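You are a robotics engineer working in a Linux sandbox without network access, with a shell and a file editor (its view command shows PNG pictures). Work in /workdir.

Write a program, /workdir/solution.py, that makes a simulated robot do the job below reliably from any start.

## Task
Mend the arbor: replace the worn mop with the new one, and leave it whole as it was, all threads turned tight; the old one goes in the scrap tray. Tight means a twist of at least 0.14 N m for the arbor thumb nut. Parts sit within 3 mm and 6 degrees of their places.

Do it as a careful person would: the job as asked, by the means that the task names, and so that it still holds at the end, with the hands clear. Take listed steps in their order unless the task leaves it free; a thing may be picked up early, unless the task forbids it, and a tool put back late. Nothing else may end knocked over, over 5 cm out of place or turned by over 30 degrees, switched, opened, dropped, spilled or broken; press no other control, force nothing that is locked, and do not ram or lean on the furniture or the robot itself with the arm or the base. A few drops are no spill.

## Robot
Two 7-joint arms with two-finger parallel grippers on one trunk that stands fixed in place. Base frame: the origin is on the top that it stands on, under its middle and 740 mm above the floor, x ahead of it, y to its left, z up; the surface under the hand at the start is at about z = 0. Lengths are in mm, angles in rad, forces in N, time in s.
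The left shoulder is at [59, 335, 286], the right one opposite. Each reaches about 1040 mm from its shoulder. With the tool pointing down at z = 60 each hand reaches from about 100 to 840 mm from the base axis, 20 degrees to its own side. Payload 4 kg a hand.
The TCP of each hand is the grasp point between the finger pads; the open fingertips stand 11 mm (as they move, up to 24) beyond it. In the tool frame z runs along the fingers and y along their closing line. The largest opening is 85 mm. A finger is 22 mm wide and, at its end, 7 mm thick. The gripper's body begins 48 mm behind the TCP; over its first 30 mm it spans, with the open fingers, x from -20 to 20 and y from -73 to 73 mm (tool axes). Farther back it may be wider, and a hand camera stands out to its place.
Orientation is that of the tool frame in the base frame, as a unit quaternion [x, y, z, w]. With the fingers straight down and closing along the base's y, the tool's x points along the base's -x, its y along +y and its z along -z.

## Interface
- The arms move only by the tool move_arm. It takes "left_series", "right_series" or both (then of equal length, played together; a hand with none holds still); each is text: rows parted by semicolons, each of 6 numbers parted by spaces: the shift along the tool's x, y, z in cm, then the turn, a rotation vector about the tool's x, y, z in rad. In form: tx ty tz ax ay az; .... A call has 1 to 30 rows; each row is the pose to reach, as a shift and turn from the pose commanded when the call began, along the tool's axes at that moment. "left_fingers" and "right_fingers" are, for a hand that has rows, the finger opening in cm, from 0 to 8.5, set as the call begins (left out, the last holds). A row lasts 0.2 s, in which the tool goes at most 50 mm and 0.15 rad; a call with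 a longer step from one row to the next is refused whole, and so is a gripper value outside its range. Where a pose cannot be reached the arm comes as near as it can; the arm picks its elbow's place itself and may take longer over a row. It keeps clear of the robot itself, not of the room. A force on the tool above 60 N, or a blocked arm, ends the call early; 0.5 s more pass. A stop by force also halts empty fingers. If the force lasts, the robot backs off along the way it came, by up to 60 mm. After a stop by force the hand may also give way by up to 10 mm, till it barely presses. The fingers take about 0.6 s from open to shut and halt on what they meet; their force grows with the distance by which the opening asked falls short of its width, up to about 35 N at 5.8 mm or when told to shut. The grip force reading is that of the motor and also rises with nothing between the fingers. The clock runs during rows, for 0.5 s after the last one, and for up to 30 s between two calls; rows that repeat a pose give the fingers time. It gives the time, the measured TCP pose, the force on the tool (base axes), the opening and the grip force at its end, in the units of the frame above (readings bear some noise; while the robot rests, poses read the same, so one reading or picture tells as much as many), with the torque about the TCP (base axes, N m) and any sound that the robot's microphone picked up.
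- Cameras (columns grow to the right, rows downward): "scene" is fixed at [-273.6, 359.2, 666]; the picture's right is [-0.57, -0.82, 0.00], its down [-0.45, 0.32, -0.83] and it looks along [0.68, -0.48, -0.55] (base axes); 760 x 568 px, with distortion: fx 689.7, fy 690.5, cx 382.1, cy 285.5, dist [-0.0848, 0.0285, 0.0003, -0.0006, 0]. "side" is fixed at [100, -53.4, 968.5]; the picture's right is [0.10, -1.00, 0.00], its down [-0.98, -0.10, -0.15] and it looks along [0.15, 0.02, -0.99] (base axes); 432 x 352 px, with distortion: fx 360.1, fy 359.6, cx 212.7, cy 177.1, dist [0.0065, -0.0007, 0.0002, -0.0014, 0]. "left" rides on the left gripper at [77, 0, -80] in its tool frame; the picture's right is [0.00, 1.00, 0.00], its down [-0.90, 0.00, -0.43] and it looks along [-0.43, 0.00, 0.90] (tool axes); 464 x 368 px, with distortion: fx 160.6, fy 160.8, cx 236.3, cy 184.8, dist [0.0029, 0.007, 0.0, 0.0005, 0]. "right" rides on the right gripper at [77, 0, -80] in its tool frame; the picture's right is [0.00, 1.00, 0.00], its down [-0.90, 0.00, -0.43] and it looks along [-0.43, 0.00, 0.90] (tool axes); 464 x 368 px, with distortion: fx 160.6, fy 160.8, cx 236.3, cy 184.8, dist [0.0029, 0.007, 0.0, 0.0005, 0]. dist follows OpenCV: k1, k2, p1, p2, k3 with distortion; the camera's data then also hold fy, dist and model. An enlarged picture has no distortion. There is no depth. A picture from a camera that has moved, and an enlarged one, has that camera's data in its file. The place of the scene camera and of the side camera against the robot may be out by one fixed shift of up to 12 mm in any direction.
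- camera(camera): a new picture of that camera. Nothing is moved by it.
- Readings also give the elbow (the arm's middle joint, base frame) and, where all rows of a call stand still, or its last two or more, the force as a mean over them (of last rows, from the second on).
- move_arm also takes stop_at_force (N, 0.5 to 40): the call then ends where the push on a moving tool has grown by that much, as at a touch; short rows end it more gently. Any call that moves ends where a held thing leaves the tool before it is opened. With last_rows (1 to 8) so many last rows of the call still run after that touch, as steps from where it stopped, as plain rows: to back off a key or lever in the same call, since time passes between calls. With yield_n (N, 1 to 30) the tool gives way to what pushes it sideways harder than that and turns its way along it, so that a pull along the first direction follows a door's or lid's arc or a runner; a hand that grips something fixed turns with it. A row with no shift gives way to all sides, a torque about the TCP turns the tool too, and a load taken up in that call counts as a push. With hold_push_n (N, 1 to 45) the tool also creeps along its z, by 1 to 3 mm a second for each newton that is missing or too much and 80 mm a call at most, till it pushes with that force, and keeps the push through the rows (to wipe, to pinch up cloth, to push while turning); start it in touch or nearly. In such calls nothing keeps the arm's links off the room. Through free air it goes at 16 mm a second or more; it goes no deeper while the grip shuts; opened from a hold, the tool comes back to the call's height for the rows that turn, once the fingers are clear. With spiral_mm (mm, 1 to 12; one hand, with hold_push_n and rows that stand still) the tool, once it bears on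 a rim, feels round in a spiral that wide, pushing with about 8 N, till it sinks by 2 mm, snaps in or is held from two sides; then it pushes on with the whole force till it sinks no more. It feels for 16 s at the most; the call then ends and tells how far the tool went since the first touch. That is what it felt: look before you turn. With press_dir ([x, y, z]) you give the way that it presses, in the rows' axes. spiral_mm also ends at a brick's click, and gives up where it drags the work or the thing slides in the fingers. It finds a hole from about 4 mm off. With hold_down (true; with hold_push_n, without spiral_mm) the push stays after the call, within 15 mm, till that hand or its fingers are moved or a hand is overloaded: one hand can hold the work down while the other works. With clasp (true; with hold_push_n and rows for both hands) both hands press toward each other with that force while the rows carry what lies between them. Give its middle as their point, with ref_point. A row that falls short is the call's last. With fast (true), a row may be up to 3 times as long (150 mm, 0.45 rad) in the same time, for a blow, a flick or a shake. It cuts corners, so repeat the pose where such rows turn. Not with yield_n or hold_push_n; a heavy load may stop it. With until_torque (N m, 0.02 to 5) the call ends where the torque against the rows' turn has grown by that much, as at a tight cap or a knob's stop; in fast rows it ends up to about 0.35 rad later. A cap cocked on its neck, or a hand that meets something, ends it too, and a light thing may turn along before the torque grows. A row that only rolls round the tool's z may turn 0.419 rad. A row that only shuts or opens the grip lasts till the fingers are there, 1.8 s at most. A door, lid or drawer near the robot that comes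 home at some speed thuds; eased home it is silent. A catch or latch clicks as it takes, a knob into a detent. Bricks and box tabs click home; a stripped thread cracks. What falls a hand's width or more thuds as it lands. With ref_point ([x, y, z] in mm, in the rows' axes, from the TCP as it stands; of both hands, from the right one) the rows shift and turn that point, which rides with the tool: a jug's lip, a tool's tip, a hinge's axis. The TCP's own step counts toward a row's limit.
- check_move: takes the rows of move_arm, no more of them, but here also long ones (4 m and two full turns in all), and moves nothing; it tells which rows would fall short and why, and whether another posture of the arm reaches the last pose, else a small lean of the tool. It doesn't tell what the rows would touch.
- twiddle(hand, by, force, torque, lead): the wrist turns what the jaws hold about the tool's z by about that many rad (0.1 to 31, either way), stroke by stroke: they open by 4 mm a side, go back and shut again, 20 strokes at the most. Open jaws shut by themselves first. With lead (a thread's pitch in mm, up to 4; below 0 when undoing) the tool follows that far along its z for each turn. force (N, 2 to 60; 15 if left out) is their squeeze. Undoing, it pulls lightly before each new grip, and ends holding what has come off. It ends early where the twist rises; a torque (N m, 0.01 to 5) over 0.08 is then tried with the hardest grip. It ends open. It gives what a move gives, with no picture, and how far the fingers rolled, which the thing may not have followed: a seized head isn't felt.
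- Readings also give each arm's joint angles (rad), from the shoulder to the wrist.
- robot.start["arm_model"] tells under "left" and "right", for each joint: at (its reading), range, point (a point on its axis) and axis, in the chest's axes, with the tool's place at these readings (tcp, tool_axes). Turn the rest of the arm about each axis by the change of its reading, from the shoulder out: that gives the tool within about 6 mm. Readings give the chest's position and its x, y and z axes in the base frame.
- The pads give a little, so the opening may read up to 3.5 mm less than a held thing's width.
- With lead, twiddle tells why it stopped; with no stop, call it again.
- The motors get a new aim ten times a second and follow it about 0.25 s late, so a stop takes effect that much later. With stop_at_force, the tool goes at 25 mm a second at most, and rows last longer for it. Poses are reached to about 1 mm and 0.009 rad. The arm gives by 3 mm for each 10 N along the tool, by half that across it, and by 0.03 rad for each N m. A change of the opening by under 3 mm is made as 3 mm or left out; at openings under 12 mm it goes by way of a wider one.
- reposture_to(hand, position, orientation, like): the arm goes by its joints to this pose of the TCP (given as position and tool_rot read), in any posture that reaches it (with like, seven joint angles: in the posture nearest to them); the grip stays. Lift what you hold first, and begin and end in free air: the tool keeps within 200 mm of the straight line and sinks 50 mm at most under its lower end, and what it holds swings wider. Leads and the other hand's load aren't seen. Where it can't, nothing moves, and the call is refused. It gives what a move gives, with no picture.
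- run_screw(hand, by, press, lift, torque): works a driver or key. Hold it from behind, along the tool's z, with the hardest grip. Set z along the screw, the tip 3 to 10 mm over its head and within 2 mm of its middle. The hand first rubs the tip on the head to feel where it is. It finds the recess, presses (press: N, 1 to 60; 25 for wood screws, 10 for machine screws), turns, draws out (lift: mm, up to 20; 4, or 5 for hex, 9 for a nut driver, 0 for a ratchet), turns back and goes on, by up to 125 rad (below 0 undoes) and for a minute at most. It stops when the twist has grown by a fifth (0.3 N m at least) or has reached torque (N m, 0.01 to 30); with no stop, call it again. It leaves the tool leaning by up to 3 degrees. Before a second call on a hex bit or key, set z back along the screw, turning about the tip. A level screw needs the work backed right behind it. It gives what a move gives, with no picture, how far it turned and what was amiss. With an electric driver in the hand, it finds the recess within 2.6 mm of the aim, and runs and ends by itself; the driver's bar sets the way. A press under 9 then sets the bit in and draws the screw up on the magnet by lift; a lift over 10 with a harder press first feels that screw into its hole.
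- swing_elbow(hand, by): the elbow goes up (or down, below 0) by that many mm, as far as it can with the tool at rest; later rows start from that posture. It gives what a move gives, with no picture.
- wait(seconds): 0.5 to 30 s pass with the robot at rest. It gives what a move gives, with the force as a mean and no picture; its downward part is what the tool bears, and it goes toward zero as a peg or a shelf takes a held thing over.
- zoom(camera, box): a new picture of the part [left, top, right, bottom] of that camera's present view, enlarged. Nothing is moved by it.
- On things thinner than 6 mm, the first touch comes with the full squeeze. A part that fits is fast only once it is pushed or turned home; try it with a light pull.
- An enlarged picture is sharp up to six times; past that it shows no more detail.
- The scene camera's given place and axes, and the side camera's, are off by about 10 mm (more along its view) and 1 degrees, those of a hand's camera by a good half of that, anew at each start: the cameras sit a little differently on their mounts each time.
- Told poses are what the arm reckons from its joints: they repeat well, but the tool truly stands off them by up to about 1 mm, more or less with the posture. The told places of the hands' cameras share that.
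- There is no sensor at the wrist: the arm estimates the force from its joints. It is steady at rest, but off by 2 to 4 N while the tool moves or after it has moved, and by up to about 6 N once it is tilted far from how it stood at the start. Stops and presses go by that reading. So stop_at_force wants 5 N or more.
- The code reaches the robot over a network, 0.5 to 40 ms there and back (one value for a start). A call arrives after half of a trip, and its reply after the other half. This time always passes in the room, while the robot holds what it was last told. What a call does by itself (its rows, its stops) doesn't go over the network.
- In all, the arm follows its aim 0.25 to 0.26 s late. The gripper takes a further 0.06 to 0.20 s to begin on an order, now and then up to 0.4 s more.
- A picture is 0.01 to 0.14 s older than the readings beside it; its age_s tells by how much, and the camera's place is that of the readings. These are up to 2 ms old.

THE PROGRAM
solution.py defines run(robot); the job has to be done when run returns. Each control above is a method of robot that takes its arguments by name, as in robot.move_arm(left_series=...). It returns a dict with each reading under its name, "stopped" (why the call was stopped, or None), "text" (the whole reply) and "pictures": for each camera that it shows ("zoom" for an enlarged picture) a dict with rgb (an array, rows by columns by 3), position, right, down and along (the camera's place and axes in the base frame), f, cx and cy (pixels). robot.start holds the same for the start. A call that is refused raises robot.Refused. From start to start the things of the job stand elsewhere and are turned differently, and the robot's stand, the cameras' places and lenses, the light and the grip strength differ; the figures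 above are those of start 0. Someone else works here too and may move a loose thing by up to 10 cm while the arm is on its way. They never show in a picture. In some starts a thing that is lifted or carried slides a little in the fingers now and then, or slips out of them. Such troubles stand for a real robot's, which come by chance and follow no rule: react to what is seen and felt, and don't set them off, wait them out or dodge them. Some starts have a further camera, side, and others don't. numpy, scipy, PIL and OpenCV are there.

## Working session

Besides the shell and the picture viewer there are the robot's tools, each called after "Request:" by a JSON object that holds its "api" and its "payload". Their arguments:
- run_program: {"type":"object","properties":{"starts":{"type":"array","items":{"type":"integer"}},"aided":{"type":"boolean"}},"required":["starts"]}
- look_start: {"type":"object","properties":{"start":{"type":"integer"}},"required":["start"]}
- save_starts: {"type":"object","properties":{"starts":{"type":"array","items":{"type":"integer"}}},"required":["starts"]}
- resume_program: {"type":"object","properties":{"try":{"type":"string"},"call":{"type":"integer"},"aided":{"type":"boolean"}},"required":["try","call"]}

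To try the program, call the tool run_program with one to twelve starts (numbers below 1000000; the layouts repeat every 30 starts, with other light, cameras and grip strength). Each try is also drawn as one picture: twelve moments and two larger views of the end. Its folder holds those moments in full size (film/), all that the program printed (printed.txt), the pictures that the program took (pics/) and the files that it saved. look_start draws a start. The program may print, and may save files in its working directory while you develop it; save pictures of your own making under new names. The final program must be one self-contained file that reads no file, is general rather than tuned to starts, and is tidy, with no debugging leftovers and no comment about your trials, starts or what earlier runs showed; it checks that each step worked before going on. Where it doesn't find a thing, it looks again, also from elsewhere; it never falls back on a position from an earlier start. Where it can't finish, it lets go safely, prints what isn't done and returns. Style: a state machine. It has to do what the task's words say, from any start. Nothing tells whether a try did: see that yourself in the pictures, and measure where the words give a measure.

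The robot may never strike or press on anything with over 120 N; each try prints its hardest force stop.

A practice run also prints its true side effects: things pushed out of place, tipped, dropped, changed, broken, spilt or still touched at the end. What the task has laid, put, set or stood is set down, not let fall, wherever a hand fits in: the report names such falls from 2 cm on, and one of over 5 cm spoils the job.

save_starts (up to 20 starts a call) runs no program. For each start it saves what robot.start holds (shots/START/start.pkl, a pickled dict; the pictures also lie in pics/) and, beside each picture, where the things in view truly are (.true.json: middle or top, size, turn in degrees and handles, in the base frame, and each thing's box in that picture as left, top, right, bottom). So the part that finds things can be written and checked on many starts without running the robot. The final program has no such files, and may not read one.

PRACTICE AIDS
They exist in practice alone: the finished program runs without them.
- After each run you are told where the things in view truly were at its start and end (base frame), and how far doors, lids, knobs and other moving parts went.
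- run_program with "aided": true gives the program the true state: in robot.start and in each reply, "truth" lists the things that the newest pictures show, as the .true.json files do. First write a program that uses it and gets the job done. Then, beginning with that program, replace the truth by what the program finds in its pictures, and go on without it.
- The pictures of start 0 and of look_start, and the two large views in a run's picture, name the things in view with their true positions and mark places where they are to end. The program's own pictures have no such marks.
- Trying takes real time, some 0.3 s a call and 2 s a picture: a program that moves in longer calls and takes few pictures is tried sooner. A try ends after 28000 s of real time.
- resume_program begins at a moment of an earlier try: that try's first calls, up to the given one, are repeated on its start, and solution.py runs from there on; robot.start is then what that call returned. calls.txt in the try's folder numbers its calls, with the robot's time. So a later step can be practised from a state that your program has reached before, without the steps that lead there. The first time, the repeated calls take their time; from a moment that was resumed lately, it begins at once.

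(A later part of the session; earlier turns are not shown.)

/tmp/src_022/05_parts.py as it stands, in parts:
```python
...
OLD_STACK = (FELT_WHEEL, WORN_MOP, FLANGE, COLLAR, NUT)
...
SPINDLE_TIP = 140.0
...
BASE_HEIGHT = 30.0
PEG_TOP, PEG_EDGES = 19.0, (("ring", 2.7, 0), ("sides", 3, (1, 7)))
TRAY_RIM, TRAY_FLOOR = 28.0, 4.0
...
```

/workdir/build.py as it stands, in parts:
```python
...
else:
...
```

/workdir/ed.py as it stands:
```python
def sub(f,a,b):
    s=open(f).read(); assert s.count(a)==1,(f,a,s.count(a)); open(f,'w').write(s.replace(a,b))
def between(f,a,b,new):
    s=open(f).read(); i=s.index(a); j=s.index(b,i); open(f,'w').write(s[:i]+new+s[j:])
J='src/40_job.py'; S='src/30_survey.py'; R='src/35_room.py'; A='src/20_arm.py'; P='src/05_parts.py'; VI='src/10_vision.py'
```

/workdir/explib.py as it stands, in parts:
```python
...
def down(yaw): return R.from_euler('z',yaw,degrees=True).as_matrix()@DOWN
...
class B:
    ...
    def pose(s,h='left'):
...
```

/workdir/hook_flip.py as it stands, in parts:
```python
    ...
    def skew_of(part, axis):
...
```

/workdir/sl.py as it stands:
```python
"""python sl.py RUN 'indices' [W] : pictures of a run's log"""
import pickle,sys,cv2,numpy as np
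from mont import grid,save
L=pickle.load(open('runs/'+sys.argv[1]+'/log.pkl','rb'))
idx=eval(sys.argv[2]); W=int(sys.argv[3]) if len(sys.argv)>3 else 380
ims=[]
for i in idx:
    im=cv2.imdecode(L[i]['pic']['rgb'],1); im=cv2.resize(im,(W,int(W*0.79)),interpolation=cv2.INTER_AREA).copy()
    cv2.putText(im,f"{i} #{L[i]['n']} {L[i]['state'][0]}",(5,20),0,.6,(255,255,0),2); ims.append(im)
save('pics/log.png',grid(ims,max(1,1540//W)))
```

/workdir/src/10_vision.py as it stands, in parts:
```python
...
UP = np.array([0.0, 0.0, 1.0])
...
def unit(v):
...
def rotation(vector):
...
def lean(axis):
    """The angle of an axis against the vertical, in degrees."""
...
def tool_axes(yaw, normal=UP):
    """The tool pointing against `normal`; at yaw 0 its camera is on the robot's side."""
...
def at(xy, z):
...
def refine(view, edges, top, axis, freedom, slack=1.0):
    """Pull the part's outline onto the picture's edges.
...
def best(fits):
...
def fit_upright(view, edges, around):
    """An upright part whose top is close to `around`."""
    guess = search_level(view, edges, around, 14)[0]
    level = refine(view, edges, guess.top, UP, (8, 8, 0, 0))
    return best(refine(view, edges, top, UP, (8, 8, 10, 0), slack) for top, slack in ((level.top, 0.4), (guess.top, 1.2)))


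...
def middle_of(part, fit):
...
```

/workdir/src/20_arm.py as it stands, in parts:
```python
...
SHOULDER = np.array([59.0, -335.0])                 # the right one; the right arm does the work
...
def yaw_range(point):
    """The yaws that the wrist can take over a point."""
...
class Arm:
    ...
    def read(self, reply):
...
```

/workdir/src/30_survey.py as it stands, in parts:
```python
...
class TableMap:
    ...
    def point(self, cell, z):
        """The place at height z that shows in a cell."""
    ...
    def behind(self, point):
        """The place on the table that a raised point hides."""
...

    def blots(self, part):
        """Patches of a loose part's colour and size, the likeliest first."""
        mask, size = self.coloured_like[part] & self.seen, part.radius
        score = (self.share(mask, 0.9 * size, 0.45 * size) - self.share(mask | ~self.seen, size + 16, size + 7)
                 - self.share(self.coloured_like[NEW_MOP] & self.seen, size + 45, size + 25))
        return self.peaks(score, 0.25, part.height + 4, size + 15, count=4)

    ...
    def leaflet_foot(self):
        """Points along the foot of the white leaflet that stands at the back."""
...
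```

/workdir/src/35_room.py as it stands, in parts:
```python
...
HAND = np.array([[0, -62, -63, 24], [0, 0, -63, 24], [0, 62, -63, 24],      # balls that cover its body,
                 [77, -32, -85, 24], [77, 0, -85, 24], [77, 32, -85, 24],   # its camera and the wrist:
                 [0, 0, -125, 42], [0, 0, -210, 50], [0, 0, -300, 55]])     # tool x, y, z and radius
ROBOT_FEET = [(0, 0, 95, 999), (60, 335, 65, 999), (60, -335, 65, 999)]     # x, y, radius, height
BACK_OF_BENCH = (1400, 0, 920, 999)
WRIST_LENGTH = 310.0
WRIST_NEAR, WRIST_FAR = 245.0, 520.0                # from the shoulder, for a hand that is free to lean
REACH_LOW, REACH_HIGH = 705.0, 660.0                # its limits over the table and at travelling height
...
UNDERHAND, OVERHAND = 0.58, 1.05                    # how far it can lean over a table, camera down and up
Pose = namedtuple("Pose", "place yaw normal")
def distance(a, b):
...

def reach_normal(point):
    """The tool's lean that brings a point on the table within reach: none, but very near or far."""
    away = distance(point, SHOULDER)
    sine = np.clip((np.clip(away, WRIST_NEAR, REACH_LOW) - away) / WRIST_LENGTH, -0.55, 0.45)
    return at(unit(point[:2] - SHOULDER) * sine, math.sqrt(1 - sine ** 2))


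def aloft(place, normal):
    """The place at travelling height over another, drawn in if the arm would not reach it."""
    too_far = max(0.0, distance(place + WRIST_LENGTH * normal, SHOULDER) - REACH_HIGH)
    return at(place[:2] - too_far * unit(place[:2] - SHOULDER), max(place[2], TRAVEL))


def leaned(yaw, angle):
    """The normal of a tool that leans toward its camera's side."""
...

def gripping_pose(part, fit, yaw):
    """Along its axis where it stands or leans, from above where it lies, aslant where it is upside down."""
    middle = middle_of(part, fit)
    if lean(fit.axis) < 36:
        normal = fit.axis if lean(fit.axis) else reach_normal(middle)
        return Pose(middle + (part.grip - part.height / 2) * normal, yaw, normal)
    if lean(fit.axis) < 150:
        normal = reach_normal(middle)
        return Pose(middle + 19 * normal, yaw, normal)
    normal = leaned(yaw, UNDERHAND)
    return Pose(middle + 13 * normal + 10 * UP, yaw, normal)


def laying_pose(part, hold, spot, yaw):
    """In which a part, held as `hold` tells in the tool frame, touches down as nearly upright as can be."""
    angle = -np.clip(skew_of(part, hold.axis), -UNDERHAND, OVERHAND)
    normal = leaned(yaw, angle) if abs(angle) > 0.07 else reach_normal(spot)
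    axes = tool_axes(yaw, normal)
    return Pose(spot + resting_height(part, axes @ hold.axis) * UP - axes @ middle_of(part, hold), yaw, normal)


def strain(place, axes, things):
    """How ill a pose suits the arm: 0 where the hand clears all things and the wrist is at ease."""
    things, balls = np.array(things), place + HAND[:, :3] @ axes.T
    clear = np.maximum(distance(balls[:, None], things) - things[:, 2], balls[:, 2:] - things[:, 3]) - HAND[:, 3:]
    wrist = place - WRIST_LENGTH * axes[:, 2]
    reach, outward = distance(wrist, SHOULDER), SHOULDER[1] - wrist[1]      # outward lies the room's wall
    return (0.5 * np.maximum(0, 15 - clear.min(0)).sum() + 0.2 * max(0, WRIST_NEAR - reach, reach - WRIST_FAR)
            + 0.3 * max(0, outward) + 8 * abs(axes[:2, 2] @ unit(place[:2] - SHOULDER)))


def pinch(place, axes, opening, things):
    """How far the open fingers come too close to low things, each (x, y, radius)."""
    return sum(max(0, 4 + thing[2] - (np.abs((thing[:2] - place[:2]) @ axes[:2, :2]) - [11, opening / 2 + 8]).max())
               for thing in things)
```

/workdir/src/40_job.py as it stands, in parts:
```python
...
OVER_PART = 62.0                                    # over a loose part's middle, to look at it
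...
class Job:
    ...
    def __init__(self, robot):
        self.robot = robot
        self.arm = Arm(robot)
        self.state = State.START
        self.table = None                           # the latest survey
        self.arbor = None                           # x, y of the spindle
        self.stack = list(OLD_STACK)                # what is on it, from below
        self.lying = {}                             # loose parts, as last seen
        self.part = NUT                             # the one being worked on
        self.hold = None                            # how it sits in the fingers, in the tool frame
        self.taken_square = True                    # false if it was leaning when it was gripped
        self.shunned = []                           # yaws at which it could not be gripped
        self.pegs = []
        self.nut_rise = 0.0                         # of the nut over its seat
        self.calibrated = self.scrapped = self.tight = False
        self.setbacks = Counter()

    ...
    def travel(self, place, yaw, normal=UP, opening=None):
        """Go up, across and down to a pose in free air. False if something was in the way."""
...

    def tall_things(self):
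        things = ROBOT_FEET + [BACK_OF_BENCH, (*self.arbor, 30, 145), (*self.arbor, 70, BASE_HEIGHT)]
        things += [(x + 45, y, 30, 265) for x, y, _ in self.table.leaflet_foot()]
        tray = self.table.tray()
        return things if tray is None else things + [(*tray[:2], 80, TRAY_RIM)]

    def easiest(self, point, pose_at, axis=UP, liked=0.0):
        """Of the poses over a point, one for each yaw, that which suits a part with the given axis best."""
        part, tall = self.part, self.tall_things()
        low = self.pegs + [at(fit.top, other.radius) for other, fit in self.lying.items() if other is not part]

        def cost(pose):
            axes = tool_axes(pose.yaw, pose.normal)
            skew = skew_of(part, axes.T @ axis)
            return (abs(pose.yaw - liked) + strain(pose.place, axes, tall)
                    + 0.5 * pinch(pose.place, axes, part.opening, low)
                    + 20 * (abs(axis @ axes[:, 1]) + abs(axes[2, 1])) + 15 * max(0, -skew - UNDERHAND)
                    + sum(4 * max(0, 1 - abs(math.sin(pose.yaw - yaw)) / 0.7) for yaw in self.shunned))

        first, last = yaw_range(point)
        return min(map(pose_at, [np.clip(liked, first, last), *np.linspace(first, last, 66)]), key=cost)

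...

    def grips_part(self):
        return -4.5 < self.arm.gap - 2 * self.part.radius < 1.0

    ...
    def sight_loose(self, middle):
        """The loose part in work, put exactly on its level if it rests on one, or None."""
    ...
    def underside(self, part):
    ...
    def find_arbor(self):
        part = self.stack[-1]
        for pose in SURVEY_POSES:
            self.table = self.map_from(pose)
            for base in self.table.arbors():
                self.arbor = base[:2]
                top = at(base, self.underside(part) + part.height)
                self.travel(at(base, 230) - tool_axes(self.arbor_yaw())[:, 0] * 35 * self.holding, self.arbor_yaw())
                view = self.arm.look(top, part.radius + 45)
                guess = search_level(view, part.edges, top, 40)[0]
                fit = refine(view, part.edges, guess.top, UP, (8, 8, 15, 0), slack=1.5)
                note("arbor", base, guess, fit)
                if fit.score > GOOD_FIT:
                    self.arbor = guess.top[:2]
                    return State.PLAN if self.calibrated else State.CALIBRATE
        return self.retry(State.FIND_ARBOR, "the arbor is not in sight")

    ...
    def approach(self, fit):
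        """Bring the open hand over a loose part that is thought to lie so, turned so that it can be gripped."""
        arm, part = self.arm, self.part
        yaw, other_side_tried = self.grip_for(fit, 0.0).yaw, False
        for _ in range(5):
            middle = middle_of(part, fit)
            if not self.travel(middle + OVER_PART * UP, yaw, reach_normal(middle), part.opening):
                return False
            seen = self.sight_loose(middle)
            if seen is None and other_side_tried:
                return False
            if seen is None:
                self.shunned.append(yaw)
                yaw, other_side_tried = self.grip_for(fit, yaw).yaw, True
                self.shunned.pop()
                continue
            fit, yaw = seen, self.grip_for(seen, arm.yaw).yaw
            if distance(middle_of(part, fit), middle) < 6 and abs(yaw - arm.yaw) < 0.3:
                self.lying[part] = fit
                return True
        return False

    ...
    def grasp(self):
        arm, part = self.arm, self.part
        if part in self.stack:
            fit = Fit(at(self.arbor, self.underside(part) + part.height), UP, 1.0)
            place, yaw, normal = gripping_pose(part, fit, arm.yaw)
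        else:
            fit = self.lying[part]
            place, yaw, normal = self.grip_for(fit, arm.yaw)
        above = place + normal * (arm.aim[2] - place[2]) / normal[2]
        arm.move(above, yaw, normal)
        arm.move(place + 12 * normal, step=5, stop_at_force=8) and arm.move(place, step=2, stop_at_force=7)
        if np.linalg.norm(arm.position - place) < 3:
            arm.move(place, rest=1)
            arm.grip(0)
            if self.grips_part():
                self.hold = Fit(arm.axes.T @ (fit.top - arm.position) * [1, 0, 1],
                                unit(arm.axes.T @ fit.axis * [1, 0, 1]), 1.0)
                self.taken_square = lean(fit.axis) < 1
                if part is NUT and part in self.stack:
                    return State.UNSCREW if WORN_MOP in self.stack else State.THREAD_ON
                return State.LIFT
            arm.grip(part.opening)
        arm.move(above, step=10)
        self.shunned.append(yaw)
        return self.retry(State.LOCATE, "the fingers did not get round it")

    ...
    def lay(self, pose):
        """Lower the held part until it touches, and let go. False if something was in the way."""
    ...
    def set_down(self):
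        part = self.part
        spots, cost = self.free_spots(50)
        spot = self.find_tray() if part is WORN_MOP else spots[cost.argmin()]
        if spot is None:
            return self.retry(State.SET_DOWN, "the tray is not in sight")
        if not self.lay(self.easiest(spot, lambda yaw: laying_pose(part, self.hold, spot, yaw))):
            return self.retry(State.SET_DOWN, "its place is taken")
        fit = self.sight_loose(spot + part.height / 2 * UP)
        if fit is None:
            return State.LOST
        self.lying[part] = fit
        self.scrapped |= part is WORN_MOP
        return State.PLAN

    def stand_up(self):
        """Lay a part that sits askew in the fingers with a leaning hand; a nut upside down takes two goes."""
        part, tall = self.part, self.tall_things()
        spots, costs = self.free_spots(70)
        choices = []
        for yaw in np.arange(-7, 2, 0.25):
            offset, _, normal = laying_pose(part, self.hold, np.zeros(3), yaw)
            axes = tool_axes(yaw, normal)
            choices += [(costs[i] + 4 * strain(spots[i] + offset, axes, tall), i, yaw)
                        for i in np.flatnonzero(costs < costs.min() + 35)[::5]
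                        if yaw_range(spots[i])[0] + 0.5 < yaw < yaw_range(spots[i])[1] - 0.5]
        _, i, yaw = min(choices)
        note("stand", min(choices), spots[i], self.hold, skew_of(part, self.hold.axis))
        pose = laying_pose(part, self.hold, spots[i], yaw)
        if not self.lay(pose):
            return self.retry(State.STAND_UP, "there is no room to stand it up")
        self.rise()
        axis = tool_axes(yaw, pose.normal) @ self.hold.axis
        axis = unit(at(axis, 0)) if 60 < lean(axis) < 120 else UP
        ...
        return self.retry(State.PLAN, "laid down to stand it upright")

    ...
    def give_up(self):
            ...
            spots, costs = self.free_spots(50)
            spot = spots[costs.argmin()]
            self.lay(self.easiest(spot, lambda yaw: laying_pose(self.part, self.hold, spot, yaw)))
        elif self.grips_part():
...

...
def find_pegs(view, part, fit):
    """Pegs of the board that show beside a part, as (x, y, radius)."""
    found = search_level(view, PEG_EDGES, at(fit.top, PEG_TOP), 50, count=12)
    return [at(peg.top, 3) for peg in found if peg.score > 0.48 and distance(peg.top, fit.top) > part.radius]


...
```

```bash
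cd /workdir && python tr.py 034_start305 248 292 | cut -c1-220; echo ------; python tr.py 034_start318 248 280 | cut -c1-220
```

```text
#248 {sf7} [264.3, 17.4, 112.9] yaw 34.8 lean 0.1 F [-1.5, 0.3, 2.0] gap 55.2 31.6 STOP row 8: force
NOTE seated 0.62
#249 t405.4 grip {f7.2} [264.2, 17.4, 112.8] yaw 34.8 lean 0.1 F [-1.3, 0.6, 1.4] gap 72.0 0.0
#250  [264.1, 17.0, 152.6] yaw 34.8 lean 0.1 F [-0.5, 0.9, 0.5] gap 72.0 0.1
STATE CHECK_SEAT new mop after 250
#251  [264.1, 17.3, 184.8] yaw 34.8 lean 0.0 F [-1.0, -0.1, 0.7] gap 72.0 0.1
NOTE fits new mop [(0.7, 0, False)]
NOTE colours new mop 0.70 6.10 2.73
NOTE sight new mop [264.23  16.93  97.  ] ([263.69  17.44 105.28] [-0. -0.  1.] 0.70)
STATE LOCATE flange after 252
#253  [264.0, 17.3, 200.0] yaw 34.8 lean 0.0 F [-1.2, 0.0, 0.6] gap 72.0 0.1
#254 {f4.8} [328.7, 54.8, 199.6] yaw -109.6 lean 0.3 F [-1.2, 0.8, 1.1] gap 47.9 0.0
#255 {sf12, f4.8} [328.4, 55.3, 65.8] yaw -109.6 lean 0.3 F [-0.8, 0.6, 1.4] gap 47.9 0.1
#256 {f4.8} [328.3, 55.4, 65.8] yaw -109.6 lean 0.2 F [-0.8, 0.6, 1.4] gap 47.9 0.2
NOTE fits flange [(0.82, 0, False)]
NOTE colours flange 0.82 -0.38 0.87
NOTE sight flange [328.35  55.05   4.  ] ([328.79  55.47   9.38] [0. 0. 1.] 0.82)
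STATE GRASP flange after 257
#258  [328.3, 55.4, 65.7] yaw -109.6 lean 0.2 F [-0.7, 0.7, 1.4] gap 47.9 0.2
#259 {sf8} [328.9, 54.8, 49.1] yaw -109.7 lean 0.4 F [-1.9, 0.6, 1.3] gap 47.9 0.0 STOP row 6: force
#260  [328.6, 54.7, 66.2] yaw -109.6 lean 0.2 F [0.1, 1.6, -0.1] gap 47.9 0.1
PRINT flange: the fingers did not get round it
STATE LOCATE flange after 260
#261  [328.4, 53.7, 200.4] yaw -109.7 lean 0.1 F [0.2, 0.3, 0.5] gap 47.9 0.0
#262 {f4.8} [328.3, 54.9, 200.0] yaw -154.6 lean 0.3 F [-2.4, 0.8, 1.2] gap 47.9 0.1
#263 {sf12, f4.8} [328.5, 55.1, 65.6] yaw -154.6 lean 0.2 F [-0.3, 1.0, 1.0] gap 47.9 0.1
#264 {f4.8} [328.7, 55.2, 66.0] yaw -154.6 lean 0.2 F [-0.2, 1.0, 1.0] gap 47.9 0.0
NOTE fits flange [(0.97, 0, False)]
NOTE colours flange 0.97 -1.41 0.94
NOTE sight flange [328.56  54.77   4.  ] ([329.34  55.51  10.  ] [ 0. -0.  1.] 0.97)
STATE GRASP flange after 265
#266  [328.7, 55.2, 65.9] yaw -154.6 lean 0.2 F [-0.3, 1.0, 0.9] gap 47.9 0.0
#267 {sf8} [328.4, 53.9, 49.4] yaw -154.6 lean 0.2 F [0.1, 0.0, 2.5] gap 47.9 0.1 STOP row 6: force
#268  [328.3, 54.4, 65.9] yaw -154.5 lean 0.3 F [0.5, 0.7, 0.3] gap 47.9 0.2
PRINT flange: the fingers did not get round it
STATE LOCATE flange after 268
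#269  [328.4, 54.5, 199.8] yaw -154.5 lean 0.2 F [0.2, 0.9, 0.2] gap 47.9 0.0
#270 {f4.8} [328.7, 54.6, 199.8] yaw 170.2 lean 0.2 F [-0.8, 1.3, 1.5] gap 47.9 0.1
#271 {sf12, f4.8} [328.4, 55.2, 65.6] yaw 170.2 lean 0.0 F [0.4, 0.0, 0.2] gap 47.9 0.0
#272 {f4.8} [328.5, 55.1, 65.5] yaw 170.2 lean 0.0 F [0.5, -0.1, 0.2] gap 47.9 0.0
NOTE fits flange [(0.97, 0, False)]
NOTE colours flange 0.97 -0.88 0.98
NOTE sight flange [328.39  55.03   4.  ] ([329.32  55.02   9.78] [0. 0. 1.] 0.97)
STATE GRASP flange after 273
#274  [328.5, 55.1, 65.5] yaw 170.2 lean 0.0 F [0.4, 0.0, 0.3] gap 47.9 0.1
#275 {sf8} [328.7, 54.6, 49.2] yaw 170.2 lean 0.1 F [-0.4, 0.3, 2.4] gap 47.9 0.5 STOP row 6: force
#276  [328.0, 55.2, 66.0] yaw 170.2 lean 0.1 F [0.0, 0.6, 0.7] gap 47.9 0.2
PRINT flange: the fingers did not get round it
STATE LOCATE flange after 276
#277  [328.4, 54.7, 199.8] yaw 170.2 lean 0.1 F [-1.4, 1.2, 0.2] gap 47.9 0.1
#278 {f4.8} [328.5, 55.2, 200.0] yaw -119.7 lean 0.3 F [-1.4, 0.7, 1.1] gap 47.9 0.1
#279 {sf12, f4.8} [327.9, 54.9, 65.3] yaw -119.7 lean 0.3 F [0.1, 1.5, 1.8] gap 47.9 0.0
#280 {f4.8} [327.7, 55.0, 65.7] yaw -119.7 lean 0.3 F [0.1, 1.5, 1.8] gap 47.9 0.1
NOTE fits flange [(0.91, 0, False)]
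NOTE colours flange 0.91 -0.77 0.90
NOTE sight flange [328.37  55.16   4.  ] ([328.64  55.48   9.61] [0. 0. 1.] 0.91)
STATE GRASP flange after 281
#282  [327.7, 54.9, 65.6] yaw -119.7 lean 0.3 F [0.1, 1.5, 1.8] gap 47.9 0.0
#283 {sf8} [327.7, 54.7, 49.0] yaw -119.7 lean 0.3 F [-0.6, -0.8, 2.8] gap 47.9 0.1 STOP row 6: force
#284  [327.5, 54.3, 66.0] yaw -119.7 lean 0.4 F [0.7, 1.1, 0.5] gap 47.9 0.0
PRINT flange: the fingers did not get round it
STATE LOCATE flange after 284
#285  [328.5, 55.0, 200.5] yaw -119.7 lean 0.1 F [-1.3, 0.6, -0.2] gap 47.9 0.0
#286 {f4.8} [328.6, 54.6, 200.1] yaw -164.6 lean 0.3 F [-0.3, 1.2, 0.4] gap 47.9 0.0
#287 {sf12, f4.8} [328.0, 54.8, 65.6] yaw -164.5 lean 0.3 F [-1.8, 1.9, 1.5] gap 47.9 0.1
#288 {f4.8} [328.0, 54.7, 65.9] yaw -164.5 lean 0.3 F [-1.7, 1.9, 1.5] gap 47.9 0.0
NOTE fits flange [(0.97, 0, False)]
NOTE colours flange 0.97 -1.44 0.99
NOTE sight flange [328.24  54.72   4.  ] ([329.02  55.22   9.88] [ 0. -0.  1.] 0.97)
STATE GRASP flange after 289
#290  [327.9, 54.7, 65.9] yaw -164.5 lean 0.3 F [-1.8, 1.9, 1.5] gap 47.9 0.1
#291 {sf8} [328.5, 54.4, 37.6] yaw -164.5 lean 0.3 F [-0.8, 0.8, 0.6] gap 47.9 0.0
#292 {sf7} [327.5, 55.0, 25.1] yaw -164.5 lean 0.3 F [-1.3, 0.8, 1.4] gap 47.9 0.2
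------
#248  [373.5, 40.6, 185.2] yaw 25.1 lean 0.1 F [0.9, -1.0, -2.1] gap 72.3 0.0
NOTE fits new mop [(0.68, 0, False)]
NOTE colours new mop 0.68 6.57 2.62
NOTE sight new mop [373.76  40.5   97.  ] ([373.54  40.73 104.84] [-0. -0.  1.] 0.68)
STATE LOCATE flange after 249
#250  [373.8, 40.8, 199.7] yaw 25.1 lean 0.2 F [0.1, -0.3, -0.2] gap 72.3 0.0
#251 {f4.8} [425.7, -50.8, 199.4] yaw -2.1 lean 0.3 F [0.1, -0.5, -1.6] gap 48.4 0.1
#252 {sf12, f4.8} [426.2, -50.2, 65.7] yaw -1.9 lean 0.3 F [1.0, -0.6, 2.2] gap 48.4 0.1
#253 {f4.8} [426.2, -49.9, 66.1] yaw -1.9 lean 0.2 F [1.1, -0.5, 2.2] gap 48.4 0.0
NOTE fits flange [(0.86, 0, False)]
NOTE colours flange 0.86 0.60 1.01
NOTE sight flange [425.48 -50.41   4.  ] ([425.59 -50.37   8.84] [-0. -0.  1.] 0.86)
STATE GRASP flange after 254
#255  [426.2, -50.0, 66.0] yaw -1.9 lean 0.2 F [1.1, -0.6, 2.2] gap 48.4 0.1
#256 {sf8} [426.5, -49.8, 48.2] yaw -2.1 lean 0.3 F [1.7, -1.5, 1.1] gap 48.4 0.1 STOP row 6: force
#257  [425.9, -50.6, 66.6] yaw -2.1 lean 0.2 F [1.3, -0.5, -0.9] gap 48.4 0.0
PRINT flange: the fingers did not get round it
STATE LOCATE flange after 257
#258 {f4.8} [426.2, -50.3, 66.4] yaw -2.1 lean 0.1 F [0.9, -0.7, -1.4] gap 48.4 0.0
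NOTE fits flange [(0.87, 0, False)]
NOTE colours flange 0.87 0.61 0.99
NOTE sight flange [425.99 -50.42   4.  ] ([425.52 -50.41   9.11] [-0. -0.  1.] 0.87)
STATE GRASP flange after 259
#260  [426.3, -50.3, 66.5] yaw -2.1 lean 0.1 F [1.0, -0.6, -1.4] gap 48.4 0.1
#261 {sf8} [426.5, -50.3, 48.7] yaw -1.9 lean 0.4 F [-0.4, -1.9, 0.8] gap 48.4 0.0 STOP row 6: force
#262  [425.8, -50.7, 66.4] yaw -2.1 lean 0.2 F [1.6, -1.9, -2.5] gap 48.4 0.1
PRINT flange: the fingers did not get round it
STATE LOCATE flange after 262
#263 {f4.8} [425.9, -50.5, 65.9] yaw -2.1 lean 0.1 F [1.7, -1.9, -2.5] gap 48.4 0.0
NOTE fits flange [(0.86, 0, False)]
NOTE colours flange 0.86 0.60 1.01
NOTE sight flange [426.05 -50.48   4.  ] ([425.33 -50.53   9.02] [-0. -0.  1.] 0.86)
STATE GRASP flange after 264
#265  [425.9, -50.5, 65.9] yaw -2.1 lean 0.1 F [1.7, -2.0, -2.5] gap 48.4 0.0
#266 {sf8} [425.5, -50.6, 48.5] yaw -2.1 lean 0.3 F [-0.1, -2.7, 2.1] gap 48.1 0.0 STOP row 6: force
#267  [425.8, -50.5, 66.1] yaw -2.4 lean 0.2 F [0.6, -1.3, -1.7] gap 48.4 0.0
PRINT flange: the fingers did not get round it
STATE LOCATE flange after 267
#268 {f4.8} [425.7, -50.6, 66.1] yaw -2.4 lean 0.2 F [0.6, -1.3, -1.8] gap 48.4 0.1
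NOTE fits flange [(0.86, 0, False)]
NOTE colours flange 0.86 0.54 1.01
NOTE sight flange [425.81 -50.59   4.  ] ([425.17 -50.66   8.89] [-0. -0.  1.] 0.86)
STATE GRASP flange after 269
#270  [425.7, -50.6, 66.1] yaw -2.4 lean 0.2 F [0.6, -1.2, -1.8] gap 48.4 0.1
#271 {sf8} [426.0, -50.7, 48.8] yaw -2.4 lean 0.2 F [0.0, -0.8, 2.8] gap 48.1 0.1 STOP row 6: force
#272  [425.7, -50.6, 65.8] yaw -2.4 lean 0.2 F [0.1, 0.0, -2.0] gap 48.4 0.0
PRINT flange: the fingers did not get round it
STATE LOCATE flange after 272
#273  [424.9, -50.2, 200.1] yaw -2.4 lean 0.4 F [1.4, -0.4, -0.9] gap 48.4 0.2
#274 {f4.8} [425.4, -50.1, 199.7] yaw -155.3 lean 0.2 F [0.0, -1.5, -0.6] gap 48.4 0.1
#275 {f4.8} [425.6, -50.6, 199.9] yaw 67.7 lean 0.2 F [0.5, -0.5, -0.2] gap 48.4 0.1
#276 {sf12, f4.8} [426.0, -50.8, 65.5] yaw 67.7 lean 0.2 F [0.0, 0.5, 1.4] gap 48.4 0.0
#277 {f4.8} [425.9, -50.5, 65.8] yaw 67.8 lean 0.2 F [0.1, 0.5, 1.5] gap 48.4 0.0
NOTE fits flange [(0.92, 0, False)]
NOTE colours flange 0.92 1.66 1.00
NOTE sight flange [425.59 -50.71   4.  ] ([425.55 -50.4    9.12] [-0.  0.  1.] 0.92)
STATE GRASP flange after 278
#279  [425.0, -49.9, 65.8] yaw 67.8 lean 0.2 F [0.9, 0.3, 0.7] gap 48.4 0.0
#280 {sf8} [425.7, -50.0, 38.1] yaw 67.8 lean 0.2 F [-0.7, -1.3, 1.6] gap 48.4 0.0
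```

```bash
cd /workdir && python tr.py 034_start322 408 462 | cut -c1-220
```

```text
#408 t645.0 grip {f3.8} [246.8, 17.8, 140.3] yaw 36.8 lean 0.2 F [0.7, 1.0, -0.9] gap 37.6 0.0
#409  [246.7, 17.1, 180.0] yaw 36.8 lean 0.0 F [0.7, 0.2, -1.6] gap 38.0 0.1
STATE CHECK_SEAT collar after 409
#410  [246.3, 17.3, 184.9] yaw 36.8 lean 0.2 F [1.4, 1.8, -0.4] gap 38.0 0.1
NOTE fits collar [(0.76, 0, False)]
NOTE colours collar 0.76 0.80 1.03
NOTE sight collar [246.55  17.49 120.  ] ([246.42  17.49 128.7 ] [-0.  0.  1.] 0.76)
STATE LOCATE thumb nut after 411
#412  [246.7, 17.2, 200.1] yaw 36.8 lean 0.1 F [1.0, 1.9, -1.0] gap 37.6 0.1
#413 {f4.4} [278.4, -2.1, 200.2] yaw -99.4 lean 0.2 F [-0.7, 2.0, -1.2] gap 44.0 0.1
#414 {f4.4} [308.6, -20.7, 199.7] yaw 131.7 lean 0.2 F [0.5, 0.9, -2.1] gap 44.0 0.1
#415 {sf12, f4.4} [307.7, -20.9, 68.5] yaw 131.8 lean 0.2 F [1.8, 1.4, -1.6] gap 43.6 0.1
#416 {f4.4} [307.6, -20.7, 68.9] yaw 131.8 lean 0.2 F [1.8, 1.3, -1.7] gap 43.6 0.0
NOTE fits thumb nut [(0.72, 0, False), (0.86, 0, True), (0.66, 16, True)]
NOTE colours thumb nut 0.86 9.06 0.71
NOTE sight thumb nut [308.16 -20.82   7.  ] ([308.95 -21.88   2.04] [ 0. -0. -1.] 0.86)
STATE GRASP thumb nut after 417
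#418  [331.1, -46.4, 69.6] yaw 131.5 lean 33.3 F [-0.9, 1.8, -1.3] gap 44.0 0.2
#419 {sf8} [319.4, -33.5, 42.4] yaw 131.4 lean 33.3 F [-0.2, 4.5, -2.3] gap 44.0 0.1 STOP row 8: force
#420  [330.9, -46.7, 69.2] yaw 131.5 lean 33.2 F [-0.8, 3.4, -3.7] gap 44.0 0.1
PRINT thumb nut: the fingers did not get round it
STATE LOCATE thumb nut after 420
#421  [331.0, -46.9, 200.1] yaw 131.5 lean 33.0 F [-1.0, 3.7, -3.5] gap 44.0 0.1
#422 {f4.4} [308.0, -20.6, 200.5] yaw 86.5 lean 0.2 F [-0.1, 1.2, -1.7] gap 44.0 0.1
#423 {sf12, f4.4} [309.1, -21.7, 79.1] yaw 86.7 lean 0.3 F [4.0, -2.1, 0.8] gap 43.6 0.1 STOP row 27: force
#424  [308.1, -21.1, 199.6] yaw 86.6 lean 0.2 F [1.9, 1.5, -2.0] gap 44.0 0.0
PRINT thumb nut: not where it was
STATE SEARCH thumb nut after 424
#425 {f8.5} [303.9, 6.1, 252.9] yaw -129.1 lean 0.1 F [1.6, 2.9, -0.9] gap 84.8 0.1
#426 {f8.5} [300.0, 30.2, 299.8] yaw 0.2 lean 0.3 F [-0.7, 0.6, -2.5] gap 84.8 0.0
#427 {f8.5} [300.0, 30.2, 300.0] yaw 0.1 lean 0.3 F [-0.8, 0.6, -2.4] gap 84.8 0.1
NOTE blot [308.17 -20.87  18.  ] 25.24
NOTE fits thumb nut [(0.79, 0, False), (0.81, 24, False), (0.8, 0, True), (0.79, 11, True)]
NOTE colours thumb nut 0.81 8.56 0.95
NOTE sight thumb nut [308.17 -20.87  11.  ] ([308.84 -20.57  12.18] [-0.4   0.03  0.92] 0.81)
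NOTE blot [280.77 456.78  18.  ] 157.13
NOTE fits thumb nut [(0.32, 0, False), (0.31, 36, False), (0.28, 0, True), (0.34, 19, True)]
NOTE sight thumb nut [280.77 456.78  11.  ] None
NOTE blot [312.09 445.03  18.  ] 180.06
NOTE fits thumb nut [(0.37, 0, False), (0.43, 13, False), (0.28, 0, True), (0.35, 13, True)]
NOTE sight thumb nut [312.09 445.03  11.  ] None
NOTE blot [333.62 470.48  18.  ] 210.33
NOTE fits thumb nut [(0.35, 0, False), (0.41, 62, False), (0.29, 0, True), (0.35, 41, True)]
NOTE sight thumb nut [333.62 470.48  11.  ] None
#434 {f4.4} [310.2, -20.1, 200.0] yaw -3.0 lean 0.0 F [-0.7, 0.9, 0.0] gap 44.0 0.1
#435 {sf12, f4.4} [310.3, -19.5, 74.4] yaw -3.6 lean 0.0 F [0.2, 0.2, -0.9] gap 44.0 0.1
#436 {f4.4} [310.4, -19.5, 74.7] yaw -3.6 lean 0.0 F [0.3, 0.2, -0.9] gap 44.0 0.0
NOTE fits thumb nut [(0.39, 0, False), (0.53, 67, False), (0.59, 0, True)]
NOTE colours thumb nut 0.59 8.39 0.99
NOTE sight thumb nut [310.1  -19.9   12.42] ([307.5  -20.53   2.6 ] [-0.  0. -1.] 0.59)
#438  [310.3, -20.4, 200.2] yaw -3.6 lean 0.2 F [0.2, 1.8, -1.1] gap 44.0 0.0
#439 {f4.4} [309.3, -20.8, 199.8] yaw -139.5 lean 0.2 F [1.1, 1.2, -0.7] gap 44.0 0.0
#440 {f4.4} [308.5, -20.8, 199.1] yaw 91.3 lean 0.2 F [1.2, 1.1, -1.1] gap 44.0 0.0
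#441 {sf12, f4.4} [308.9, -20.2, 68.7] yaw 91.5 lean 0.2 F [-0.1, -0.4, -1.8] gap 44.0 0.2
#442 {f4.4} [308.9, -20.2, 68.9] yaw 91.5 lean 0.2 F [-0.2, -0.3, -1.8] gap 44.0 0.0
NOTE fits thumb nut [(0.69, 0, False), (0.85, 0, True)]
NOTE colours thumb nut 0.85 8.93 0.96
NOTE sight thumb nut [308.75 -20.64   7.  ] ([308.43 -21.67   1.74] [ 0. -0. -1.] 0.85)
STATE LOCATE thumb nut after 443
#444 {f4.4} [309.4, -23.0, 68.9] yaw 86.8 lean 0.3 F [2.7, -3.5, -3.4] gap 43.6 0.1
NOTE fits thumb nut [(0.69, 0, False), (0.83, 0, True)]
NOTE colours thumb nut 0.83 8.61 0.97
NOTE sight thumb nut [308.42 -20.79   7.  ] ([308.37 -21.36   1.26] [-0. -0. -1.] 0.83)
STATE GRASP thumb nut after 445
#446  [306.5, -54.3, 69.2] yaw 86.6 lean 33.2 F [0.5, 3.4, -2.0] gap 44.0 0.1
#447 {sf8} [307.1, -42.7, 52.3] yaw 86.7 lean 33.1 F [0.4, 1.9, -1.3] gap 44.0 0.1 STOP row 6: force
#448  [306.5, -54.2, 68.7] yaw 86.5 lean 33.1 F [1.1, 1.4, -1.4] gap 44.0 0.0
PRINT thumb nut: the fingers did not get round it
STATE LOCATE thumb nut after 448
#449  [305.9, -54.6, 200.7] yaw 86.6 lean 33.2 F [1.2, 2.9, -0.3] gap 44.0 0.0
#450 {f4.4} [308.7, -20.4, 200.4] yaw 126.4 lean 0.3 F [1.3, 0.1, -1.7] gap 44.0 0.1
#451 {sf12, f4.4} [308.0, -20.1, 68.5] yaw 126.4 lean 0.3 F [0.7, 0.8, -1.1] gap 44.0 0.0
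#452 {f4.4} [308.3, -20.1, 69.2] yaw 126.4 lean 0.3 F [0.8, 0.9, -1.1] gap 44.0 0.1
NOTE fits thumb nut [(0.72, 0, False), (0.84, 0, True)]
NOTE colours thumb nut 0.84 8.75 0.80
NOTE sight thumb nut [308.41 -20.7    7.  ] ([308.73 -21.7    1.86] [ 0. -0. -1.] 0.84)
STATE GRASP thumb nut after 453
#454  [328.5, -48.0, 69.6] yaw 127.1 lean 33.6 F [-2.0, 2.9, -3.1] gap 44.0 0.0
#455 {sf8} [318.7, -33.7, 43.8] yaw 127.0 lean 33.5 F [0.2, 3.4, -0.8] gap 44.0 0.0 STOP row 8: force
#456  [328.4, -48.3, 69.5] yaw 127.0 lean 33.4 F [-1.4, 3.7, -2.2] gap 44.0 0.0
PRINT thumb nut: the fingers did not get round it
STATE LOCATE thumb nut after 456
#457  [328.4, -48.2, 200.6] yaw 126.6 lean 33.2 F [0.5, 3.5, -3.2] gap 44.0 0.0
#458 {f4.4} [307.9, -21.4, 200.6] yaw 81.6 lean 0.4 F [1.5, 0.6, 0.3] gap 44.0 0.1
#459 {sf12, f4.4} [308.5, -20.8, 79.2] yaw 81.7 lean 0.5 F [0.6, -0.3, -0.1] gap 44.0 0.0 STOP row 27: force
#460  [307.6, -21.0, 199.7] yaw 81.6 lean 0.3 F [0.4, -0.3, -1.7] gap 44.0 0.1
PRINT thumb nut: not where it was
STATE SEARCH thumb nut after 460
#461 {f8.5} [303.6, 5.5, 252.3] yaw -131.4 lean 0.2 F [1.1, 1.4, -0.2] gap 85.2 0.1
#462 {f8.5} [300.3, 30.0, 299.4] yaw -0.2 lean 0.4 F [1.0, 0.8, -2.0] gap 85.2 0.1
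```

```bash
cd /workdir && python tr.py 034_start301 183 203 | cut -c1-200; python sl.py 034_start301 '[37,38,39,40]' 380
```

```text
NOTE fits worn mop [(0.32, 0, False)]
NOTE sight worn mop [329.2   33.37  97.  ] None
PRINT worn mop: it slipped out
STATE SEARCH worn mop after 183
#184 {f8.5} [300.4, 30.0, 300.1] yaw -0.2 lean 0.2 F [0.2, -1.4, -0.6] gap 85.2 0.0
#185 {f8.5} [300.4, 30.0, 299.9] yaw -0.1 lean 0.1 F [0.2, -1.4, -0.7] gap 85.2 0.1
NOTE blot [317.89 -48.19  18.  ] 52.77
NOTE fits worn mop [(0.47, 0, False), (0.71, 29, False)]
NOTE colours worn mop 0.71 6.08 0.55
NOTE sight worn mop [317.89 -48.19  11.  ] ([319.96 -49.78  21.23] [-0.19 -0.45  0.87] 0.71)
NOTE blot [179.   384.13  18.  ] 33.74
NOTE fits worn mop [(0.14, 0, False)]
NOTE sight worn mop [179.   384.13  11.  ] None
#190 {f7.2} [310.5, -9.5, 247.6] yaw -154.1 lean 0.3 F [0.7, -1.4, -0.3] gap 72.4 0.1
#191 {f7.2} [319.5, -46.0, 199.5] yaw 67.8 lean 0.0 F [0.7, -1.3, 1.5] gap 72.4 0.2
#192 {sf12, f7.2} [319.9, -45.7, 81.3] yaw 68.0 lean 0.1 F [0.3, -0.1, 0.0] gap 72.4 0.1
#193 {f7.2} [320.0, -45.5, 81.8] yaw 68.0 lean 0.1 F [0.3, -0.1, 0.0] gap 72.4 0.0
NOTE fits worn mop [(0.53, 0, False), (0.8, 31, False)]
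NOTE colours worn mop 0.80 5.99 0.36
NOTE sight worn mop [320.06 -45.64  19.74] ([318.14 -48.93  28.16] [-0.22 -0.47  0.85] 0.80)
STATE LOCATE worn mop after 194
#195  [319.7, -45.4, 199.6] yaw 67.8 lean 0.3 F [1.0, 0.2, -1.8] gap 72.4 0.1
#196 {f7.2} [319.7, -45.0, 199.2] yaw 165.4 lean 0.1 F [0.6, -1.4, -1.0] gap 72.4 0.1
#197 {f7.2} [319.7, -44.7, 200.0] yaw -112.3 lean 0.3 F [-0.7, -1.8, -1.2] gap 72.4 0.0
#198 {sf12, f7.2} [319.8, -45.3, 82.4] yaw -112.4 lean 0.3 F [0.5, -0.7, 0.4] gap 72.4 0.1
#199 {f7.2} [319.8, -45.0, 82.9] yaw -112.4 lean 0.3 F [0.5, -0.7, 0.4] gap 72.4 0.1
NOTE fits worn mop [(0.26, 0, False), (0.48, 34, False)]
NOTE sight worn mop [320.03 -44.78  20.59] None
#201 {f7.2} [320.6, -44.6, 82.6] yaw -112.2 lean 0.2 F [-0.4, -1.1, -0.7] gap 72.4 0.1
NOTE fits worn mop [(0.25, 0, False), (0.48, 34, False)]
NOTE sight worn mop [320.03 -44.78  20.59] None
PRINT worn mop: not where it was
STATE SEARCH worn mop after 202
#203  [320.2, -45.0, 200.3] yaw -112.2 lean 0.3 F [0.6, -0.5, -1.7] gap 72.4 0.1
```

View /workdir/pics/log.png

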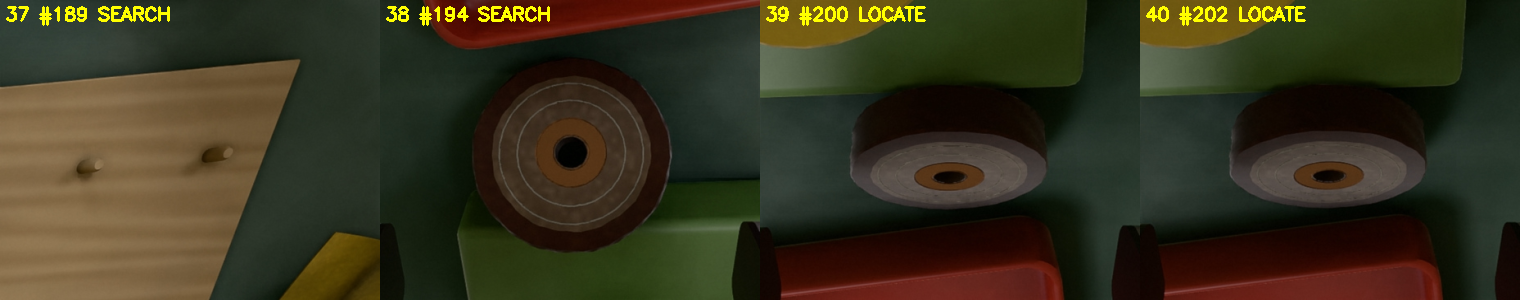

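```bash
cd /workdir && cp -r src src_before_fingers && cat > /tmp/e.py <<'EOF'
import sys; sys.path.insert(0,'/workdir')
from ed import *
# ---- room
between(R,'def reach_normal(point):','def aloft(','''def reach_normal(point, arbor):
    """The tool's lean at a point on the table: none, but beside the spindle, or very near or far for the arm."""
    beside, away = distance(point, arbor), distance(point, SHOULDER)
    if 10 < beside < 52:
        sine, side = min(0.5, (58 - beside) / 65), point[:2] - arbor
    else:
        sine = np.clip((np.clip(away, WRIST_NEAR, REACH_LOW) - away) / WRIST_LENGTH, -0.55, 0.45)
        side = point[:2] - SHOULDER
    return at(unit(side) * sine, math.sqrt(1 - sine ** 2))


''')
between(R,'def gripping_pose(','def laying_pose(','''def gripping_pose(part, fit, yaw, arbor):
    """Along its axis where it leans, from above where it stands or lies, aslant where it is upside down."""
    middle, over, tilt = middle_of(part, fit), part.grip - part.height / 2, lean(fit.axis)
    if 0 < tilt < 36:
        return Pose(middle + over * fit.axis, yaw, fit.axis)
    normal = leaned(yaw, UNDERHAND) if tilt > 150 else reach_normal(middle, arbor)
    if 36 <= tilt <= 150:
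        return Pose(middle + 19 * normal, yaw, normal)
    return Pose(middle + 13 * normal + (over - 13 + 7.5 * np.linalg.norm(normal[:2])) * UP, yaw, normal)


''')
sub(R,'def laying_pose(part, hold, spot, yaw):','def laying_pose(part, hold, spot, yaw, arbor):')
sub(R,'else reach_normal(spot)','else reach_normal(spot, arbor)')
between(R,'def strain(','def pinch(','''def crowding(balls, place, axes, things, margin):
    """By how much balls that ride on the tool come closer than `margin` to things, each (x, y, radius, height)."""
    things, middles = np.array(things), place + balls[:, :3] @ axes.T
    clear = np.maximum(distance(middles[:, None], things) - things[:, 2], middles[:, 2:] - things[:, 3])
    return np.maximum(0, margin - (clear - balls[:, 3:]).min(0)).sum()


def strain(place, axes, things):
    """How ill a pose suits the arm: 0 where the hand clears all things and the wrist is at ease."""
    wrist = place - WRIST_LENGTH * axes[:, 2]
    reach, outward = distance(wrist, SHOULDER), SHOULDER[1] - wrist[1]      # outward lies the room's wall
    return (0.5 * crowding(HAND, place, axes, things, 15) + 0.2 * max(0, WRIST_NEAR - reach, reach - WRIST_FAR)
            + 0.3 * max(0, outward) + 8 * abs(axes[:2, 2] @ unit(place[:2] - SHOULDER)))


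''')
s=open(R).read(); s=s[:s.index('def pinch(')]+'''def fingers(opening):
    """Balls that cover the fingertips, with the way that they close, and the knuckles."""
    tips = [(x, side * (opening / 2 + y), 16, 4) for x in (-7, 0, 7) for y in (-4, 4) for side in (-1, 1)]
    knuckles = [(x, side * (opening / 2 + y), -38, 12) for x in (-8, 8) for y in (0, 18) for side in (-1, 1)]
    return np.array(tips + knuckles)
'''
open(R,'w').write(s)
# ---- survey
sub(S,'''    def blots(self, part):''','''    def base_posts(self, base):
        """The x and y, from its middle, of a grid of posts that fills the arbor's square base."""
        offsets = (self.CORNER + np.argwhere(self.green) * self.CELL - self.behind(base)[:2]) @ [1, 1j]
        corners = offsets[(np.abs(offsets) > 62) & (np.abs(offsets) < 85)]
        turn = np.angle(-np.sum(corners ** 4)) / 4
        return np.mgrid[-47:47:7j, -47:47:7j].reshape(2, -1).T @ rotation(turn * UP)[:2, :2].T

    def blots(self, part):''')
# ---- job
sub(J,'''        self.stack = list(OLD_STACK) ''','''        self.base_posts = None
        self.stack = list(OLD_STACK) ''')
between(J,'    def tall_things(self):','    def grips_part(self):','''    def spindle(self):
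        """With what is on it; this and the things below are posts, each (x, y, radius, height)."""
        return [(*self.arbor, 4, SPINDLE_TIP)] + [(*self.arbor, part.radius, self.underside(part) + part.height)
                                                  for part in self.stack]

    def things_for_hand(self):
        things = ROBOT_FEET + self.spindle() + [BACK_OF_BENCH, (*self.arbor, 70, BASE_HEIGHT)]
        things += [(x + 45, y, 30, 265) for x, y, _ in self.table.leaflet_foot()]
        tray = self.table.tray()
        return things if tray is None else things + [(*tray[:2], 80, TRAY_RIM)]

    def things_for_fingers(self):
        return (self.pegs + self.spindle() + [(*post, 8, BASE_HEIGHT) for post in self.arbor + self.base_posts]
                + [(*fit.top[:2], part.radius, fit.top[2]) for part, fit in self.lying.items() if part is not self.part])

    def easiest(self, point, pose_at, axis=UP, liked=0.0):
        """Of the poses over a point, one for each yaw, that which suits a part with the given axis best."""
        part, tall, low = self.part, self.things_for_hand(), self.things_for_fingers()

        def cost(pose):
            axes = tool_axes(pose.yaw, pose.normal)
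            skew = skew_of(part, axes.T @ axis)
            return (abs(pose.yaw - liked) + strain(pose.place, axes, tall)
                    + 0.8 * crowding(fingers(part.opening), pose.place, axes, low, 4)
                    + 20 * (abs(axis @ axes[:, 1]) + abs(axes[2, 1])) + 15 * max(0, -skew - UNDERHAND)
                    + sum(7 * max(0, 1 - abs(math.sin(pose.yaw - yaw)) / 0.7) for yaw in self.shunned))

        first, last = yaw_range(point)
        return min(map(pose_at, [np.clip(liked, first, last), *np.linspace(first, last, 66)]), key=cost)

    def grip_for(self, fit, liked):
        return self.easiest(fit.top, lambda yaw: gripping_pose(self.part, fit, yaw, self.arbor), fit.axis, liked)

    def lay_for(self, spot):
        return self.easiest(spot, lambda yaw: laying_pose(self.part, self.hold, spot, yaw, self.arbor))

''')
sub(J,'''                    self.arbor = guess.top[:2]
''','''                    self.arbor, self.base_posts = guess.top[:2], self.table.base_posts(base)
''')
between(J,'        yaw, other_side_tried = self.grip_for(fit, 0.0)','            fit, yaw = seen,','''        yaw, other_side_tried = self.grip_for(fit, arm.yaw if distance(arm.aim, fit.top) < 40 else 0.0).yaw, False
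        for _ in range(5):
            middle = middle_of(part, fit)
            normal = reach_normal(middle, self.arbor)
            if not self.travel(middle + OVER_PART * normal, yaw, normal, part.opening):
                return False
            seen = self.sight_loose(middle)
            if seen is None and other_side_tried:
                return False
            if seen is None:
                yaw, other_side_tried = self.grip_for(fit, yaw + math.copysign(2.3, np.mean(yaw_range(middle)) - yaw)).yaw, True
                continue
''')
sub(J,'gripping_pose(part, fit, arm.yaw)','gripping_pose(part, fit, arm.yaw, self.arbor)')
sub(J,'self.lay(self.easiest(spot, lambda yaw: laying_pose(part, self.hold, spot, yaw)))','self.lay(self.lay_for(spot))')
sub(J,'''            spot = spots[costs.argmin()]
            self.lay(self.easiest(spot, lambda yaw: laying_pose(self.part, self.hold, spot, yaw)))''','''            self.lay(self.lay_for(spots[costs.argmin()]))''')
sub(J,'self.part, self.tall_things()\n        spots','self.part, self.things_for_hand()\n        spots')
sub(J,'laying_pose(part, self.hold, np.zeros(3), yaw)','laying_pose(part, self.hold, np.zeros(3), yaw, self.arbor)')
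sub(J,'laying_pose(part, self.hold, spots[i], yaw)','laying_pose(part, self.hold, spots[i], yaw, self.arbor)')
sub(J,'''as (x, y, radius)."""''','''as (x, y, radius, height)."""''')
sub(J,'''    return [at(peg.top, 3) for peg in found if peg.score > 0.48 and distance(peg.top, fit.top) > part.radius]''','''    return [(*peg.top[:2], 3, PEG_TOP) for peg in found
            if peg.score > 0.48 and distance(peg.top, fit.top) > part.radius]''')
sub(VI,'''    return best(refine(view, edges, top, UP, (8, 8, 10, 0), slack) for top, slack in ((level.top, 0.4), (guess.top, 1.2)))''','''    return best(refine(view, edges, top, UP, (8, 8, 10, 0), slack)
                for top, slack in ((level.top, 0.4), (guess.top, 1.2)))''')
EOF
python /tmp/e.py && python build.py && cat off.py && grep -n "tall_things\|pinch\|reach_normal" src/*.py
```

```text
1541 lines
import pickle,glob,sys,re
from mont import grid,save
for f in sorted(glob.glob('src/*.py')): exec(open(f).read())
np.set_printoptions(precision=2,suppress=True,linewidth=200,legacy='1.25')
def log(d):
    L=pickle.load(open(d+'/log.pkl','rb'))
    for l in L: l['pic']['rgb']=cv2.imdecode(l['pic']['rgb'],1)
    return L
def runs(p): return sorted(glob.glob(f'runs/{p}_start*'),key=lambda d:int(d.split('start')[1]))
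def V(l,mount=np.zeros(6)): return View(l['pic'],l['tcp'],mount)
def truth(L):
    T={}
    for l in L:
        for t in l['truth'] or []: T[t['name']]=t
    return T
def draw(v,E,f,k=2,col=(0,255,255)):
    im=cv2.resize(v.rgb,None,fx=k,fy=k,interpolation=cv2.INTER_CUBIC)
    for p in v.project(outline(E,f.top,f.axis,v.place)[0]): cv2.circle(im,(int(round((p[0]+.5)*k-.5)),int(round((p[1]+.5)*k-.5))),1 if k>1 else 0,col,-1)
    return im
def label(im,t):
    im=np.ascontiguousarray(im); cv2.putText(im,str(t),(4,16),0,.5,(255,255,0),1); return im
def VM(l): return View(l['pic'],l['tcp'],l['mount'])
def note(*a): pass
src/35_room.py:23:def reach_normal(point, arbor):
src/35_room.py:56:    normal = leaned(yaw, UNDERHAND) if tilt > 150 else reach_normal(middle, arbor)
src/35_room.py:65:    normal = leaned(yaw, angle) if abs(angle) > 0.07 else reach_normal(spot, arbor)
src/40_job.py:287:            normal = reach_normal(middle, self.arbor)
```

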